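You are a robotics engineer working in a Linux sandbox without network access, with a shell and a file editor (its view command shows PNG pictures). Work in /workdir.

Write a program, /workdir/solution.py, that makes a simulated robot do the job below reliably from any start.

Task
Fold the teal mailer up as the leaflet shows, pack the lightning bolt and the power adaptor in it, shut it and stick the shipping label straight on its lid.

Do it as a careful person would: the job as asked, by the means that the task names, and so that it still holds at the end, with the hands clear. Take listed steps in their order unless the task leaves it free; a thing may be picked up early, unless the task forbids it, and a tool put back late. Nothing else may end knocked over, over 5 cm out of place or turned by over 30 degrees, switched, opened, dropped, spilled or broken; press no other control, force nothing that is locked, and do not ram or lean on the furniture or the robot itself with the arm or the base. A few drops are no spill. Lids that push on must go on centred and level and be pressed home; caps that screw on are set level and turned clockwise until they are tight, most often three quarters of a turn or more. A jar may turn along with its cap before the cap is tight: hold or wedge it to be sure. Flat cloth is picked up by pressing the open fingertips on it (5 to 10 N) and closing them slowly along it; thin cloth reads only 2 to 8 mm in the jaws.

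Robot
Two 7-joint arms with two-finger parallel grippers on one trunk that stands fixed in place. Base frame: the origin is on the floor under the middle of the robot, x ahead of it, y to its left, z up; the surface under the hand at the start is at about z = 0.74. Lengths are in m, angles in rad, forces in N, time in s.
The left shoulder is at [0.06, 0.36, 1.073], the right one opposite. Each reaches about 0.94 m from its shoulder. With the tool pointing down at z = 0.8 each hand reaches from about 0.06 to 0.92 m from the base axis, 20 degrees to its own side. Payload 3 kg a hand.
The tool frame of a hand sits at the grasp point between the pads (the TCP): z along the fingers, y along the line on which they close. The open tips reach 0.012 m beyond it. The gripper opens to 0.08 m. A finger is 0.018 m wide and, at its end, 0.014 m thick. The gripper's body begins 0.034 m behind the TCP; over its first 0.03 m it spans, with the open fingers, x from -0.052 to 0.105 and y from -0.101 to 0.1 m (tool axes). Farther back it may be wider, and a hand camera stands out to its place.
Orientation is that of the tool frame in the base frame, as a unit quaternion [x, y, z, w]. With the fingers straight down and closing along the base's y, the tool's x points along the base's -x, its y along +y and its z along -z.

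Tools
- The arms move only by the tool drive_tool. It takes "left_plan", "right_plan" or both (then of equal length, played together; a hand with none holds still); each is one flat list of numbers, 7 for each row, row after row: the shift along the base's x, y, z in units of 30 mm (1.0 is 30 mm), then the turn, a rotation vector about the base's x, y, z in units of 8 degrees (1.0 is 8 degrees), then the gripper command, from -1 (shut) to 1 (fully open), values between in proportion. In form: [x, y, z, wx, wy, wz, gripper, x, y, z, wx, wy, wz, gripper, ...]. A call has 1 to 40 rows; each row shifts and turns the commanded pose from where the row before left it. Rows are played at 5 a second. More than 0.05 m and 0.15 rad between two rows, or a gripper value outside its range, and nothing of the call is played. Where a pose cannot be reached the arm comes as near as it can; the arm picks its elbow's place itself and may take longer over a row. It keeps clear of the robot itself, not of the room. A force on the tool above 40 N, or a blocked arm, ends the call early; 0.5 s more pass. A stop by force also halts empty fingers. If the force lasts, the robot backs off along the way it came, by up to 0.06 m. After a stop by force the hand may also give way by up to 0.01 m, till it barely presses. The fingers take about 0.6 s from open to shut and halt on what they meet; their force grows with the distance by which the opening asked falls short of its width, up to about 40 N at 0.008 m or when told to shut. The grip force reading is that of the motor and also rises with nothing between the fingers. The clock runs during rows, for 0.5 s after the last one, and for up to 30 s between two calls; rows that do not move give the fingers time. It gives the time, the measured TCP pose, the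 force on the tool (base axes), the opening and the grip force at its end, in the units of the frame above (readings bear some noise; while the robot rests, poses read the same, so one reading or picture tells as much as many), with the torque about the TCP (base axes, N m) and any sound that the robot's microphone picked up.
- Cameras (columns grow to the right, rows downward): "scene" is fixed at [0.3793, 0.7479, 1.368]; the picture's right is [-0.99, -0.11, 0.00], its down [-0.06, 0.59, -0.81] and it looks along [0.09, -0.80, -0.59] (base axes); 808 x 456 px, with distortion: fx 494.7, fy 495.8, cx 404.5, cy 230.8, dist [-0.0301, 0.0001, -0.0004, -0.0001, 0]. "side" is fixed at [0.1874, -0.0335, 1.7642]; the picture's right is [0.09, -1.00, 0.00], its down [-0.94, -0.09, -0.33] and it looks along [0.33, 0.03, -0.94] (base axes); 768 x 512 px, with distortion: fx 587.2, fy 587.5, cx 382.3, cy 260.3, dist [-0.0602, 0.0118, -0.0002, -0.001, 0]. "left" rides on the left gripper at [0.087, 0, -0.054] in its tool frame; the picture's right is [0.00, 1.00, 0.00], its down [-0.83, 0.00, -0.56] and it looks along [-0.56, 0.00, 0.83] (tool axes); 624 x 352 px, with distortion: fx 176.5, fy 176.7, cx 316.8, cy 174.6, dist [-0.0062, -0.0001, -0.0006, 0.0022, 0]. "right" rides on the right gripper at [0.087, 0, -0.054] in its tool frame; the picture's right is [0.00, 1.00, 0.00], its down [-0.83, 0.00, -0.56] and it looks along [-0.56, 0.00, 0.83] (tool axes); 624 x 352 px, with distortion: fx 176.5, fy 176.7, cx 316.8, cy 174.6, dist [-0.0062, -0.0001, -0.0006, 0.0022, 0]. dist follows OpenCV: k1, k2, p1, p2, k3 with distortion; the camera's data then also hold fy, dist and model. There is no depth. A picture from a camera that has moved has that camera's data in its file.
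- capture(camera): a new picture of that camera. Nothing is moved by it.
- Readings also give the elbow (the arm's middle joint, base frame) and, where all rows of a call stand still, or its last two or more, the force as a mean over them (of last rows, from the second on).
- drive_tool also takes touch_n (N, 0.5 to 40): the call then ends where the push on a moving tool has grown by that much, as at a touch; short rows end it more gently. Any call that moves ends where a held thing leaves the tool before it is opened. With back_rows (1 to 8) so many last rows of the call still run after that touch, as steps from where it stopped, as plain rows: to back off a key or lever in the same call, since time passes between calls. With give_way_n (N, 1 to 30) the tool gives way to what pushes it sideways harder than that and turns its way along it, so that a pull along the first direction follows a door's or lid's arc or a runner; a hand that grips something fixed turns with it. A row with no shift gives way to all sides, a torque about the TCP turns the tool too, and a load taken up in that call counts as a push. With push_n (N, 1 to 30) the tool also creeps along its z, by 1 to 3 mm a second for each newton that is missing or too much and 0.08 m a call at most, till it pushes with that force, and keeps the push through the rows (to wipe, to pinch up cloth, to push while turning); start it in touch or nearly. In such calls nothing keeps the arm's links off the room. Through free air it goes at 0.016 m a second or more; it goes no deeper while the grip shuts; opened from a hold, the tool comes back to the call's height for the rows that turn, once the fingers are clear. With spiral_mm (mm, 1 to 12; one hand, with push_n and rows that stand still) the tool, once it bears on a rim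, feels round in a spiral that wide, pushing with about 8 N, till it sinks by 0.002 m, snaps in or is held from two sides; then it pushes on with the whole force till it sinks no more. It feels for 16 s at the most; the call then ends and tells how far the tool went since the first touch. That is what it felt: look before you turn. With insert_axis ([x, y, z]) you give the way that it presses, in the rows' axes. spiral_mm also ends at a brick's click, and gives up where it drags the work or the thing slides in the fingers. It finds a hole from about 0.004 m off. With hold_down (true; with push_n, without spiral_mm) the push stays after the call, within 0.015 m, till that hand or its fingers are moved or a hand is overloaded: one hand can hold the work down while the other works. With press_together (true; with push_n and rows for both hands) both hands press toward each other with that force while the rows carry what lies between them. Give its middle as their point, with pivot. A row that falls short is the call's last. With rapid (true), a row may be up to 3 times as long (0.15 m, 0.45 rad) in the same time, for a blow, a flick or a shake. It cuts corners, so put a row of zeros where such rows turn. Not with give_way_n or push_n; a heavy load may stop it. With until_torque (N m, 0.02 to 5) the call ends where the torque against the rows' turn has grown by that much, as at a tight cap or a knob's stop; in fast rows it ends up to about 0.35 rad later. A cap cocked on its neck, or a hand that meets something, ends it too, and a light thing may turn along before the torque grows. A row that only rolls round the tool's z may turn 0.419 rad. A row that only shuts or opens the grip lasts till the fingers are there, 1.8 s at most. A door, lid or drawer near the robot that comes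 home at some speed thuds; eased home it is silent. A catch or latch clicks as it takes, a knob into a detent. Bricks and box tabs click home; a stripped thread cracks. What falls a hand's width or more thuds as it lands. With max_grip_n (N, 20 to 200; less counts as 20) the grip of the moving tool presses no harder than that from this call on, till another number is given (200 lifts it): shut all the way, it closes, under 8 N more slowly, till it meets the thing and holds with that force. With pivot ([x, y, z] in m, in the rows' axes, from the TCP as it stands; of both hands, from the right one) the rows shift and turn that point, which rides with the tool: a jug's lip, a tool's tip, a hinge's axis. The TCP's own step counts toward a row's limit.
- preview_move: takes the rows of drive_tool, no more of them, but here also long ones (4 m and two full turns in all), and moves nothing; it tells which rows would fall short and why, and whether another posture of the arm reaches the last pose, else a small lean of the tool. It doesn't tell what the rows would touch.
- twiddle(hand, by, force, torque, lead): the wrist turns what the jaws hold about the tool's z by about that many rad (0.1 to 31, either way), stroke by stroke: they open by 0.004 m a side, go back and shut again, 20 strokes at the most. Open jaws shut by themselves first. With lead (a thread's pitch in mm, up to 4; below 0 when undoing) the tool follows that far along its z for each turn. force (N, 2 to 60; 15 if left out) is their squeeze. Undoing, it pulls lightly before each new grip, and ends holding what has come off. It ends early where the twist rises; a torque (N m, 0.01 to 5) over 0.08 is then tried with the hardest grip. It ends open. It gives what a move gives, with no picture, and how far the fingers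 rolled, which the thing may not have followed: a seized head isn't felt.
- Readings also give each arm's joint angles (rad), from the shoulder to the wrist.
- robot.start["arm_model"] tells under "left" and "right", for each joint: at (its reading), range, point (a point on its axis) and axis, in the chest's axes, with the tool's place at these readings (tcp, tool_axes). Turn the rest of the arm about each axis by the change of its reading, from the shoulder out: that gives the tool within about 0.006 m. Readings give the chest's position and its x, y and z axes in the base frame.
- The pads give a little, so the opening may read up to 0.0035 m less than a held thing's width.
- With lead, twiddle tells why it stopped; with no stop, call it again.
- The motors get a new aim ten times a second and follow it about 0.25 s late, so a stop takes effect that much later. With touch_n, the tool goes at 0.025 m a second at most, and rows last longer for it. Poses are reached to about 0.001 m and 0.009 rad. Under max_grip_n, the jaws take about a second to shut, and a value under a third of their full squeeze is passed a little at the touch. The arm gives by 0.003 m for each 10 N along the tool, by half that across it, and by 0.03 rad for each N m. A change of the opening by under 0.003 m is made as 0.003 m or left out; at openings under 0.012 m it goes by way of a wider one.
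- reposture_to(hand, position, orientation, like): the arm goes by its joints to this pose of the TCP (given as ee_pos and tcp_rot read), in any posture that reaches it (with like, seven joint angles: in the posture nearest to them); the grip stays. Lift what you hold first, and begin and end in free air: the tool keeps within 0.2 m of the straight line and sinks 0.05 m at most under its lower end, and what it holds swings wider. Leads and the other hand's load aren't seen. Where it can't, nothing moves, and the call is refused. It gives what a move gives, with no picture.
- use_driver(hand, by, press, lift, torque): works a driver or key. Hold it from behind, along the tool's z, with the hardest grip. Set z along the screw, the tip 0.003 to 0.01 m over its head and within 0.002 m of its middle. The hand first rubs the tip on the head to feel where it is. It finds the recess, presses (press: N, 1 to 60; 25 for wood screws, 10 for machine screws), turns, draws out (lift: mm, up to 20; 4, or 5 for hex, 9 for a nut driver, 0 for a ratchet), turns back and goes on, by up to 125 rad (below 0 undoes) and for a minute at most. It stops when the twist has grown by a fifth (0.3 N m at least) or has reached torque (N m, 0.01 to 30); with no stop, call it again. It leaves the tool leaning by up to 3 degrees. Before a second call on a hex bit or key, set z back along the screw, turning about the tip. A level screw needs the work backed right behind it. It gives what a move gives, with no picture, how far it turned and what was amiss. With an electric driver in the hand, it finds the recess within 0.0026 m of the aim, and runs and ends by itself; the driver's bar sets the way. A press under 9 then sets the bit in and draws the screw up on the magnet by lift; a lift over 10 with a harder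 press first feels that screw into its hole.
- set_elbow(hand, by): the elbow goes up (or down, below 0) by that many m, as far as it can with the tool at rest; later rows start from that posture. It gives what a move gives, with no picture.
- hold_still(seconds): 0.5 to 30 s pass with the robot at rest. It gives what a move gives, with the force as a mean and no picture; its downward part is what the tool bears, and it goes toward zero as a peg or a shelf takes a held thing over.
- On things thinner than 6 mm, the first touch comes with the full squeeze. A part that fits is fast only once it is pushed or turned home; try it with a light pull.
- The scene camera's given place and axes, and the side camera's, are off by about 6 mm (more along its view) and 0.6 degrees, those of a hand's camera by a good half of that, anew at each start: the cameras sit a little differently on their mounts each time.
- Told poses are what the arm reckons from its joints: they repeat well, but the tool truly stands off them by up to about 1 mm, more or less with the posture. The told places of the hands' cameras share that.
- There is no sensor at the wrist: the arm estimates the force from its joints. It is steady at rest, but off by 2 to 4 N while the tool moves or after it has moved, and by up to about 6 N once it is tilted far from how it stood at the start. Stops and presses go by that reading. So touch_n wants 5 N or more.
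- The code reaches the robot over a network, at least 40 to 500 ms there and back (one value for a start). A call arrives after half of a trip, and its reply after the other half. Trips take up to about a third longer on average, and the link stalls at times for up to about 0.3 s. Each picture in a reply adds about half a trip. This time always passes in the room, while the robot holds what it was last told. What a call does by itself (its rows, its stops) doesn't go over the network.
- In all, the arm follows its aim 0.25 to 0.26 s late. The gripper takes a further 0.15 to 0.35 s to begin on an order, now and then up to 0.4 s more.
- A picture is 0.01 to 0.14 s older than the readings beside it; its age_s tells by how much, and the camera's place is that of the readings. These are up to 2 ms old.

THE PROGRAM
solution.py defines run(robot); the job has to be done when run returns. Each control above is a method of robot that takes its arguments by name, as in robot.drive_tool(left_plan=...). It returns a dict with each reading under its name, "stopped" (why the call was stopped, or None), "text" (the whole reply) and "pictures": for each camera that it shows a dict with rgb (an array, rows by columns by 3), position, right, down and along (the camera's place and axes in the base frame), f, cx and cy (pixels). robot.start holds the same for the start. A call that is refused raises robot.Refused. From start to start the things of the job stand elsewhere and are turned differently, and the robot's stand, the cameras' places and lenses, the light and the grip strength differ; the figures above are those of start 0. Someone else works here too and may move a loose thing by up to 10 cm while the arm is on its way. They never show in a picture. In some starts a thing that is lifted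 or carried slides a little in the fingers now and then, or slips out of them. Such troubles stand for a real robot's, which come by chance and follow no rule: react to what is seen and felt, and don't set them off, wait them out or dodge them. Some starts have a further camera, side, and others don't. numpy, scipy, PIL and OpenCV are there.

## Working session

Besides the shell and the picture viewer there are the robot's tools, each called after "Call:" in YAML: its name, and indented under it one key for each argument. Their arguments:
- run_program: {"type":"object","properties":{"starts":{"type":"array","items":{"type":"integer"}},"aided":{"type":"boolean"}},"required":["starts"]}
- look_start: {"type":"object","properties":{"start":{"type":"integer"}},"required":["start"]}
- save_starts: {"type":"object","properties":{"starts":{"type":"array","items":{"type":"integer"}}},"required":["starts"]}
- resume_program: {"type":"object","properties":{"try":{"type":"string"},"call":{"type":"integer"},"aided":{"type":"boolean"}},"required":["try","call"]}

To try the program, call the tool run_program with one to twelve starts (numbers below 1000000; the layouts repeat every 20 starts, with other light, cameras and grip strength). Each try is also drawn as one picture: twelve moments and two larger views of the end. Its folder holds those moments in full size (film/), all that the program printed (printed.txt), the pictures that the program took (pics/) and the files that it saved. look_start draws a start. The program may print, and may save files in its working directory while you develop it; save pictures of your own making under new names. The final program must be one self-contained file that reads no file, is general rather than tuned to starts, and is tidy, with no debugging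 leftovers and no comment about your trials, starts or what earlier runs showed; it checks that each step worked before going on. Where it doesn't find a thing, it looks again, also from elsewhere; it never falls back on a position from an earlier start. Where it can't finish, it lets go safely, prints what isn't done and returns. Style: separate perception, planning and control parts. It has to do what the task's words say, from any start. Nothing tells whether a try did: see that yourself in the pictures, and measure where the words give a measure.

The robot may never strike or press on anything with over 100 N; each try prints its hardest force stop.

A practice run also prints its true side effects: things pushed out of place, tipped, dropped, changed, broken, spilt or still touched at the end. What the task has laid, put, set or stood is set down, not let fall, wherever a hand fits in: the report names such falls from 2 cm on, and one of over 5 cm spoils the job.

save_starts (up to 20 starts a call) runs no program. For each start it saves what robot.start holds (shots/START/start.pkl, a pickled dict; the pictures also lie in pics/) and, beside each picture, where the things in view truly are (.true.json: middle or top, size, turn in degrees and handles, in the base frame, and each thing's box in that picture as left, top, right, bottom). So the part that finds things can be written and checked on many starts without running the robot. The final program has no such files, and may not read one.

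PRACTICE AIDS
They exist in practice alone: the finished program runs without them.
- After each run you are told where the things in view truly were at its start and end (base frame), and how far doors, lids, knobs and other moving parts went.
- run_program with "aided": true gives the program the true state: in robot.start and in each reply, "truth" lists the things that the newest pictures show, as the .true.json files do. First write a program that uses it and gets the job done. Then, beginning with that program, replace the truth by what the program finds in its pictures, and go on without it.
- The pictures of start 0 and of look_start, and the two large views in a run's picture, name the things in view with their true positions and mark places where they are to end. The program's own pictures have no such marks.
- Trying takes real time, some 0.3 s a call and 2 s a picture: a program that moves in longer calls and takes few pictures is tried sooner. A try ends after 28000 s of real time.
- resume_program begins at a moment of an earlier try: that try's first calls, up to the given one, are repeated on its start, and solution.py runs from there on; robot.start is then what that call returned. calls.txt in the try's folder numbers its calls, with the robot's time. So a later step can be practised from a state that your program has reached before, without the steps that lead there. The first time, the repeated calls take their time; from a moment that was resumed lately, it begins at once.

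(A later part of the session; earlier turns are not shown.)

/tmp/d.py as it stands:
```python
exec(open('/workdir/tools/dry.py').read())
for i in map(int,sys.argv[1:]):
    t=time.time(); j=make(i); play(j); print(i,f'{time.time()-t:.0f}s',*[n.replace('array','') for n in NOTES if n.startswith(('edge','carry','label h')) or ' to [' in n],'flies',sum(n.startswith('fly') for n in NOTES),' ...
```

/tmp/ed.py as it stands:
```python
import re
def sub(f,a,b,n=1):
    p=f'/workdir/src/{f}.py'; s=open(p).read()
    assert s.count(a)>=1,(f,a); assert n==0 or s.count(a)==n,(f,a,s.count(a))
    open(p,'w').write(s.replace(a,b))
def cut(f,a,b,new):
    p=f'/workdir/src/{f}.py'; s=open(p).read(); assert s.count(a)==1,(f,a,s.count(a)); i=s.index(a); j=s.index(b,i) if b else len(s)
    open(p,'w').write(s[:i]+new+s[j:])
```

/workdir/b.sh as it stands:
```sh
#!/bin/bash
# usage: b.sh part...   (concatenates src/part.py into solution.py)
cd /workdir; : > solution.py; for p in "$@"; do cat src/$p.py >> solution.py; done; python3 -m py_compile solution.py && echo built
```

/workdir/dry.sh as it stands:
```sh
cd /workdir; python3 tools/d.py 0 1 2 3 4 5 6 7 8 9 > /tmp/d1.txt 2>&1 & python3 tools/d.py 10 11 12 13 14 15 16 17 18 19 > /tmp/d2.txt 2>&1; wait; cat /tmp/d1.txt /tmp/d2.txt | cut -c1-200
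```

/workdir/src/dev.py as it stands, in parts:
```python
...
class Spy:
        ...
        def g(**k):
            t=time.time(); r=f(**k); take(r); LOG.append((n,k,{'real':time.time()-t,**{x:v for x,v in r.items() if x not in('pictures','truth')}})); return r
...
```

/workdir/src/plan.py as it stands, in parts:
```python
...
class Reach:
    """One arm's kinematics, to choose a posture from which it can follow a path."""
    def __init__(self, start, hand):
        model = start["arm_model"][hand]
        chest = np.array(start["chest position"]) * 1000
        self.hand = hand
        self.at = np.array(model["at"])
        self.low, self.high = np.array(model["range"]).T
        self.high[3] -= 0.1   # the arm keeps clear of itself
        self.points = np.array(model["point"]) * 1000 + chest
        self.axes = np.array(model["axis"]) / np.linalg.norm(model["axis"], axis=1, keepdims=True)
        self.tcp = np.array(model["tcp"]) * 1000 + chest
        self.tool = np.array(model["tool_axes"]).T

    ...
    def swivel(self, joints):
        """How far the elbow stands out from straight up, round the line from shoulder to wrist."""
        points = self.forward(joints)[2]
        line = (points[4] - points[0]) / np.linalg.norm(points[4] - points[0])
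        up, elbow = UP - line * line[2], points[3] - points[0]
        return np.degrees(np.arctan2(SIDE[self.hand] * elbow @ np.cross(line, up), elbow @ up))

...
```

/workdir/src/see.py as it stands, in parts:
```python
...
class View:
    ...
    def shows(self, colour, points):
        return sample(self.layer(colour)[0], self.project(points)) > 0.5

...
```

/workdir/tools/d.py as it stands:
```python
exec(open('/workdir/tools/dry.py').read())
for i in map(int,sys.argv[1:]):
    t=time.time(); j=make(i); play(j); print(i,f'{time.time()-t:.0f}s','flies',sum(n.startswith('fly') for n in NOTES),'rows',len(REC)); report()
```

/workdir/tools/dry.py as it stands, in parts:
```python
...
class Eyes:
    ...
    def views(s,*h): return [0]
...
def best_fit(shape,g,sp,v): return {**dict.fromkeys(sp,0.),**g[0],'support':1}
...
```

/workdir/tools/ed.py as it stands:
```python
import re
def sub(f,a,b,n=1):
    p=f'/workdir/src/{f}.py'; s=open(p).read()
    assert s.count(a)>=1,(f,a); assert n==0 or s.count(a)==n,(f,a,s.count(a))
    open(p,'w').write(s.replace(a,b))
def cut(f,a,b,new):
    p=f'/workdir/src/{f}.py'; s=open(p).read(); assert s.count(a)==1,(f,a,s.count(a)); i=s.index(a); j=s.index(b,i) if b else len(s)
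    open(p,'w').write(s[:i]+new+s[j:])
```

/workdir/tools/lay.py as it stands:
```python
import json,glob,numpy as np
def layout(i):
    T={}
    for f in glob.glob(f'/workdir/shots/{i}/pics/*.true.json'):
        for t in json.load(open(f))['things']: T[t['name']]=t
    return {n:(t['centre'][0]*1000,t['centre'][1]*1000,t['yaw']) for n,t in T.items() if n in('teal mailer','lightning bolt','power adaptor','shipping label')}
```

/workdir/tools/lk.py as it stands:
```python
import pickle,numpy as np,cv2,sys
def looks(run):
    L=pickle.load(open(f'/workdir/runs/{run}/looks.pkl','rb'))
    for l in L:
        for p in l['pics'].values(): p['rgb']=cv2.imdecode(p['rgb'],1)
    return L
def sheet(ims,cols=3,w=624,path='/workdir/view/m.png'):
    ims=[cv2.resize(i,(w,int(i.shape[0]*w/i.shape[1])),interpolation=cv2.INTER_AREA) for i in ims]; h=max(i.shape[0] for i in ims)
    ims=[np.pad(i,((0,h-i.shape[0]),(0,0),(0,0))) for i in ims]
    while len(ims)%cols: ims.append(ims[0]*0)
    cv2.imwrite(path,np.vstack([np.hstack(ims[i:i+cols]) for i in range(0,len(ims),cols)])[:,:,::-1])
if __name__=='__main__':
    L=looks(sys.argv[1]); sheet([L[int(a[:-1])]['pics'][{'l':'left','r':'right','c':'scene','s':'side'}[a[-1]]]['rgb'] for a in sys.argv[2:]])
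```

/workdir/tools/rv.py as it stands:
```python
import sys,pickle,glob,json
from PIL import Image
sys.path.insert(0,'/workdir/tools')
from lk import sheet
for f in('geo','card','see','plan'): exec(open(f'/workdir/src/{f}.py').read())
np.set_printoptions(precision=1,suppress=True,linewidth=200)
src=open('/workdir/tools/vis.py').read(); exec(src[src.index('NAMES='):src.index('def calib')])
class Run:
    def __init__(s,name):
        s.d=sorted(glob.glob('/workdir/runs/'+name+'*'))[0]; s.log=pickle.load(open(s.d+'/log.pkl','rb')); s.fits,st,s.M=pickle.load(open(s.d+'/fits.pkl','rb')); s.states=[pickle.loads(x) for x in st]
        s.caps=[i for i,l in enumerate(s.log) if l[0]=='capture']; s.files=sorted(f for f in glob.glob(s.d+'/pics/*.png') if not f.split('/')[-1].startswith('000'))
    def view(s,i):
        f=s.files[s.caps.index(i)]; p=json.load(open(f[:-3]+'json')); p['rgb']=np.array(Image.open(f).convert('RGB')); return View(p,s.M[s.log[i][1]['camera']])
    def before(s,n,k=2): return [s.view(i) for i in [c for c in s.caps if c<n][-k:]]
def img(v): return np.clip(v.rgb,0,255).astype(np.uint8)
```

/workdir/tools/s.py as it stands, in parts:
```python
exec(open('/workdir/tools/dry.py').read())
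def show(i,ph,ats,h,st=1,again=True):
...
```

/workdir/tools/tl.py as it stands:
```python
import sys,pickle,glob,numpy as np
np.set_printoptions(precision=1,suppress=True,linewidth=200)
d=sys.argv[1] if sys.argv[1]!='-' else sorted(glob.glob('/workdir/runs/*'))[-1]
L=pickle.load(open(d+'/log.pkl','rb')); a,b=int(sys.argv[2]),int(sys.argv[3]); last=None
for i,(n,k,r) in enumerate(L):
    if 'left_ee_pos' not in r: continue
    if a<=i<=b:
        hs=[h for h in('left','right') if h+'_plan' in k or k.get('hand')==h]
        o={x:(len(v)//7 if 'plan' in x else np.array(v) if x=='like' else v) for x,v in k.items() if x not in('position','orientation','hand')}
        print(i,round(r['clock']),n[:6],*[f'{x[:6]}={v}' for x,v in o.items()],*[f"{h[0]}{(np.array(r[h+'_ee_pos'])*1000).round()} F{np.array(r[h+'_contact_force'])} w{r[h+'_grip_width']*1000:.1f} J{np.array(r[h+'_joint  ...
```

```bash
cd /workdir; sed -n 45,100p tools/dry.py | cut -c1-220
```

```text
        while line.f_code.co_name in('go','go_both','grip','pinch','press','hold_down','let_up','touch','both','bring','ready'): line=line.f_back
        for i in range(1,n):
            ease={}
            for h,t in T.items():
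                if i<len(t): s.q[h],ease[h]=RR[h].solve(t[i],s.q[h]); s.told[h]=t[i]
            REC.append((PH[0],f'{line.f_code.co_name[:9]}:{line.f_lineno}',dict(s.q),dict(s.told),ease))
        s.clicks+=1
    def touch(s,h,by): s.move({h:[shifted(s.told[h],by*.45)]}); return True
    def measured(s,h): return opened(s.told[h],max(s.told[h].width,38 if 'pack' in PH[0] or 'room' in PH[0] else 3)) if hasattr(s,'told') else super().measured(h)
    def pinch(s,h,*a,**k): s.grip(h,0)
    def hold_down(s,h,f=0): pass
    def swing_elbow(s,h,like): s.q[h]=RR[h].solve(s.told[h],np.r_[like[:6],s.q[h][6]])[0]
    def force(s,h): return s.push+np.array([0,0,20.])
    def wait(s,t): pass
    def joints(s,h): return s.q[h]
class Eyes:
    def __init__(s,r): s.mounts={}
    def views(s,*h): return [0]
    def calibrate(s,m,v): return m
CUR={}
def best_fit(shape,g,sp,v): return {**dict.fromkeys(sp,0.),**g[0],'support':1}
def discover(shape,state,v):
    n=[k for k in SHAPES if SHAPES[k] is shape][0]; j=CUR['job']
    if n in j.places: return {**state_of(j.places[n]),'support':1}
    x,y,a=CUR['L'][n]; return {**state,'x':x,'y':y,'yaw':a,'support':1}
def toward_feeder(l,v): return l
def table_edge(v): return EDGE[CUR['i']]+4
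def bare(P,v):
    i=CUR['i']; j=CUR['job']; e=EDGE[i]; end={10:490,17:600,0:550,13:448}.get(i,560 if i in(1,7,8,9) else 450)
    ok=(P[:,0]>e)&(P[:,1]<end)&(P[:,0]<e+np.where(P[:,1]>230,640,480))&(np.hypot(P[:,0]-e-575,P[:,1]-end+115)>75)
    for it in ITEMS:
        l=j.places[it.name].local(P); ok&=(abs(l[:,0])>it.size[0]/2)|(abs(l[:,1])>it.size[1]/2)
    return ok
def make(i):
    j=Job(Rob()); CUR.update(job=j,i=i,L=layout(i)); REC.clear(); NOTES.clear(); return j
def play(j,upto=99,skip=()):
    for k,st in enumerate(j.steps()[:upto]):
        PH[0]=st.name
        if k in skip: j.mailer.update(st.expect or {}); continue
        if k==3: j.arms.push=-11*j.box.axes[:,1]
        if not st.done():
            try: st.act()
            except Trouble as t: print('  TROUBLE',st.name,t)
            if st.expect is not None: j.look(st.expect)
def report(only=True):
    by={}; F=grid(CUR['job'].places[LABEL],FEEDER,10); F=cKDTree(np.vstack([F,F-30*UP]))
    for k,(ph,at,q,told,ease) in enumerate(REC):
        m=by.setdefault(ph,{})
        def low(k,v,extra=''):
            if k not in m or v<m[k][0]: m[k]=(v,at+extra)
        g,n=apart(RR,q['left'],q['right'],told['left'].width,told['right'].width)
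        if n!='cam-cam' or g<15: low('arms',g,' '+n)
        for h in ease:
            Rh=RR[h]; room=np.minimum(q[h]-Rh.low,Rh.high-q[h]); low(h[0]+'ease',ease[h],f' J{room.argmin()+1}:{room.min():.2f}')
            low(h[0]+'fold',3.04-q[h][3])
            S,N=spheres(Rh,q[h],h,told[h].width); kk=[i for i,n in enumerate(N) if n in('elbow','fore','l6') and S[i,0]>150]
```

```bash
cd /workdir; python3 - <<'E'
p='/workdir/tools/dry.py'; s=open(p).read()
s=s.replace("    def views(s,*h): return [0]","    def views(s,*h): return [V0()]").replace("class Eyes:","class V0:\n    def shows(s,c,p): return np.zeros(len(p))\nclass Eyes:")
s=s.replace("def best_fit(shape,g,sp,v): return {**dict.fromkeys(sp,0.),**g[0],'support':1}","def best_fit(shape,g,sp,v): return {**dict.fromkeys(sp,0.),**g[0],'support':float(sp.get('yaw')!=2.0)}")
s=s.replace("38 if 'pack' in PH[0] or 'room' in PH[0] else 3","38 if 'pack' in PH[0] or 'room' in PH[0] else 0 if 'label' in PH[0] else 3")
open(p,'w').write(s)
E
grep -n 'dbg' tools/dry.py | cut -c1-150; bash dry.sh | grep -B1 '^ ' | head -50
```

```text
10:def dbg(j,name,*a,**k): NOTES.append(str(name))
Traceback (most recent call last):
  File "/workdir/tools/d.py", line 3, in <module>
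    t=time.time(); j=make(i); play(j); print(i,f'{time.time()-t:.0f}s','flies',sum(n.startswith('fly') for n in NOTES),'rows',len(REC)); report()
                              ~~~~^^^
  File "<string>", line 88, in play
  File "<string>", line 666, in stick_label
--
Traceback (most recent call last):
  File "/workdir/tools/d.py", line 3, in <module>
    t=time.time(); j=make(i); play(j); print(i,f'{time.time()-t:.0f}s','flies',sum(n.startswith('fly') for n in NOTES),'rows',len(REC)); report()
                              ~~~~^^^
  File "<string>", line 88, in play
  File "<string>", line 666, in stick_label
```

```bash
cd /workdir; sed -i 's/^def dbg(j,name/TRUTH={}\ndef dbg(j,name/' tools/dry.py; bash dry.sh | grep -B1 '^ ' | head -50
```

```text
0 9s flies 9 rows 2231
  laying the label on: rlow=74@take_labe:642
1 10s flies 6 rows 2159
  laying the label on: rlow=74@take_labe:642
2 9s flies 9 rows 2292
  laying the label on: rease=-0.00@take_labe:642 J5:0.00
--
4 9s flies 6 rows 2187
  laying the label on: rlow=78@take_labe:642
--
8 10s flies 7 rows 2133
  laying the label on: rlow=73@take_labe:642
--
10 8s flies 10 rows 2162
  packing the lightning bolt: lease=-0.07@carrying:464 J4:0.00 lfold=0.10@pick:443
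11 8s flies 7 rows 2122
  laying the label on: rlow=75@take_labe:642
--
13 10s flies 10 rows 2222
  raising the front wall: rease=-0.08@raise_fro:222 J4:0.00 rfold=0.10@raise_fro:199
  raising the back wall: lease=0.06@begin_bac:250 J4:0.30
14 9s flies 8 rows 2223
  raising the front wall: rease=-0.03@raise_fro:218 J7:0.00 rfold=0.12@raise_fro:222
15 10s flies 7 rows 2137
  making room: lease=0.05@pick:452 J2:0.07
16 9s flies 7 rows 2122
  laying the label on: rlow=74@take_labe:642
17 9s flies 9 rows 2215
  making room: lease=-0.03@carrying:464 J4:0.00 lfold=0.10@carrying:464
  laying the label on: rease=0.08@take_labe:642 J5:0.02
--
19 8s flies 7 rows 2149
  raising the front wall: rfeeder=7@bite:181
```

```bash
cd /workdir; python3 tools/tl.py runs/074_start10 220 246 | grep -v hold_s | cut -c1-150; cat > /tmp/a.py <<'E'
exec(open('/workdir/tools/rv.py').read())
R=Run('074_start10'); K=Reach(R.log[0][2],'left')
for i in (221,222,223,224,227,239,240,241,242,243,246):
    r=R.log[i][2]
    if 'left_joint angles' in r: q=np.array(r['left_joint angles']); print(i,round(K.swivel(q)),q[3],np.array(r['left_elbow'])*1000)
E
python3 /tmp/a.py
```

```text
221 474 drive_ left_p=14 right_=14 l[ 473.  195. 1071.] F[ 0.3 -0.4  0.9] w0.0 J[-1.4  1.3  1.9  2.4 -0.9  1.2 -0.5] r[ 473. -174. 1070.] F[-0.9  1.3 
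222 475 drive_ left_p=2 l[ 475.  195. 1070.] F[ 0.2 -0.9  1.1] w0.0 J[-1.4  1.3  1.9  2.4 -0.9  1.2 -0.5] 
223 477 drive_ left_p=5 l[439. 348. 912.] F[-0.6 -0.6 -0.1] w70.0 J[-1.8  1.1  1.7  2.7 -1.3  1.1 -0.2] 
224 479 drive_ left_p=2 l[389. 347. 862.] F[ 0.2 -0.3  0.4] w70.0 J[-2.1  0.4  1.8  2.9 -0.8  0.4 -0.5] 
227 481 drive_ left_p=3 l[357. 346. 829.] F[0.7 0.  0.5] w70.0 J[-2.   0.2  1.8  3.  -0.7  0.2 -0.6] 
228 482 drive_ left_p=4 l[357. 347. 831.] F[0.6 0.4 0.6] w79.9 J[-2.1  0.2  1.8  3.  -0.7  0.2 -0.6] 
229 484 drive_ left_p=5 l[355. 350. 861.] F[-0.1 -0.5  1. ] w79.9 J[-2.3  0.4  2.   3.  -0.8  0.4 -0.5] 
230 485 drive_ left_p=5 right_=5 l[ 354.  350. 1060.] F[-0.2 -0.5  0.4] w0.0 J[-2.4  1.1  2.4  2.8 -0.6  1.3 -0.5] r[ 472. -175. 1070.] F[0.3 0.3 0.4]
231 488 repost like=[-1.4  1.4  2.   2.4 -1.   1.3 -0.5] l[ 473.  195. 1070.] F[-0.6 -0.8 -0.3] w0.0 J[-1.4  1.4  1.9  2.4 -1.   1.3 -0.5] 
235 493 drive_ right_=14 left_p=14 l[ 389.  230. 1089.] F[0.2 0.  0. ] w0.0 J[-1.8  1.   2.3  2.6 -0.7  1.4  1. ] r[ 390. -230. 1090.] F[2.8 2.8 1. ] 
239 498 drive_ left_p=14 right_=14 l[ 471.  194. 1070.] F[-1.  -1.5 -0.5] w0.0 J[-1.4  1.3  2.   2.4 -1.   1.3 -0.5] r[ 472. -174. 1070.] F[-1.3 -0.9 
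240 499 drive_ left_p=1 l[ 471.  194. 1070.] F[-0.3 -1.4 -0.9] w0.0 J[-1.4  1.3  2.   2.4 -1.   1.3 -0.5] 
241 506 repost like=[ 1.6 -1.  -1.2  2.5 -0.7  1.1 -0.7] l[ 476.  195. 1070.] F[-0.2 -0.4  0.5] w0.0 J[ 1.6 -1.  -1.2  2.5 -0.6  1.  -0.8] 
242 507 drive_ left_p=5 l[439. 347. 912.] F[-0.7 -0.5  1. ] w70.4 J[ 1.2 -0.7 -1.4  2.7 -0.9  0.8 -0.4] 
243 509 drive_ left_p=2 l[388. 347. 862.] F[ 0.8 -1.3  1.2] w70.4 J[ 1.1 -0.5 -1.4  2.9 -1.   0.5 -0.4] 
246 514 drive_ left_p=3 l[319. 345. 792.] F[-1.   0.2 -0.1] w70.4 J[-0.2  0.1  0.5  3.   1.5  0.  -2.2] 
221 76 2.44 [ 175.   640.8 1192.9]
222 76 2.435 [ 176.1  640.2 1194. ]
223 65 2.71 [  61.8  654.9 1213.1]
224 24 2.927 [  76.   497.1 1368.9]
227 12 3.032 [ 109.9  439.1 1386. ]
239 81 2.435 [ 185.  645. 1172.]
240 81 2.436 [ 184.   644.9 1173. ]
241 56 2.47 [ 130.9  600.  1283.1]
242 39 2.749 [  66.   564.1 1327.9]
243 28 2.909 [  72.9  521.1 1357. ]
246 3 2.964 [ 173.   339.  1378.9]
```

```bash
cd /workdir; cat > /tmp/e.py <<'E'
exec(open('/workdir/tools/ed.py').read())
sub('plan','''        self.high[3] -= 0.1   # the arm keeps clear of itself
''','')
E
python3 /tmp/e.py; bash dry.sh | grep -B1 '^ ' | grep -v -e rlow -e '^--' | grep -B1 '^ '; ./b.sh geo card see plan ctl job dev m1
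```

```text
2 9s flies 7 rows 2308
  laying the label on: rease=-0.00@take_labe:642 J5:0.00
--
9 8s flies 7 rows 2158
  raising the back wall: lfold=0.07@begin_bac:245
10 9s flies 11 rows 2164
  packing the lightning bolt: lease=0.07@pack:521 J4:0.37 lfold=0.07@carrying:464
--
13 10s flies 9 rows 2230
  raising the front wall: rease=0.05@raise_fro:211 J4:0.03 rfold=0.04@raise_fro:211
  raising the back wall: lease=0.06@begin_bac:250 J4:0.40
  laying the label on: rfold=0.08@stick_lab:664
14 9s flies 9 rows 2225
  raising the front wall: rfold=0.09@raise_fro:199
15 8s flies 7 rows 2137
  making room: lease=0.05@pick:452 J2:0.07
--
17 8s flies 7 rows 2228
  making room: lfold=0.08@pick:452
  laying the label on: rease=0.08@take_labe:642 J5:0.02
19 8s flies 7 rows 2149
  raising the front wall: rfeeder=7@bite:181
built
```

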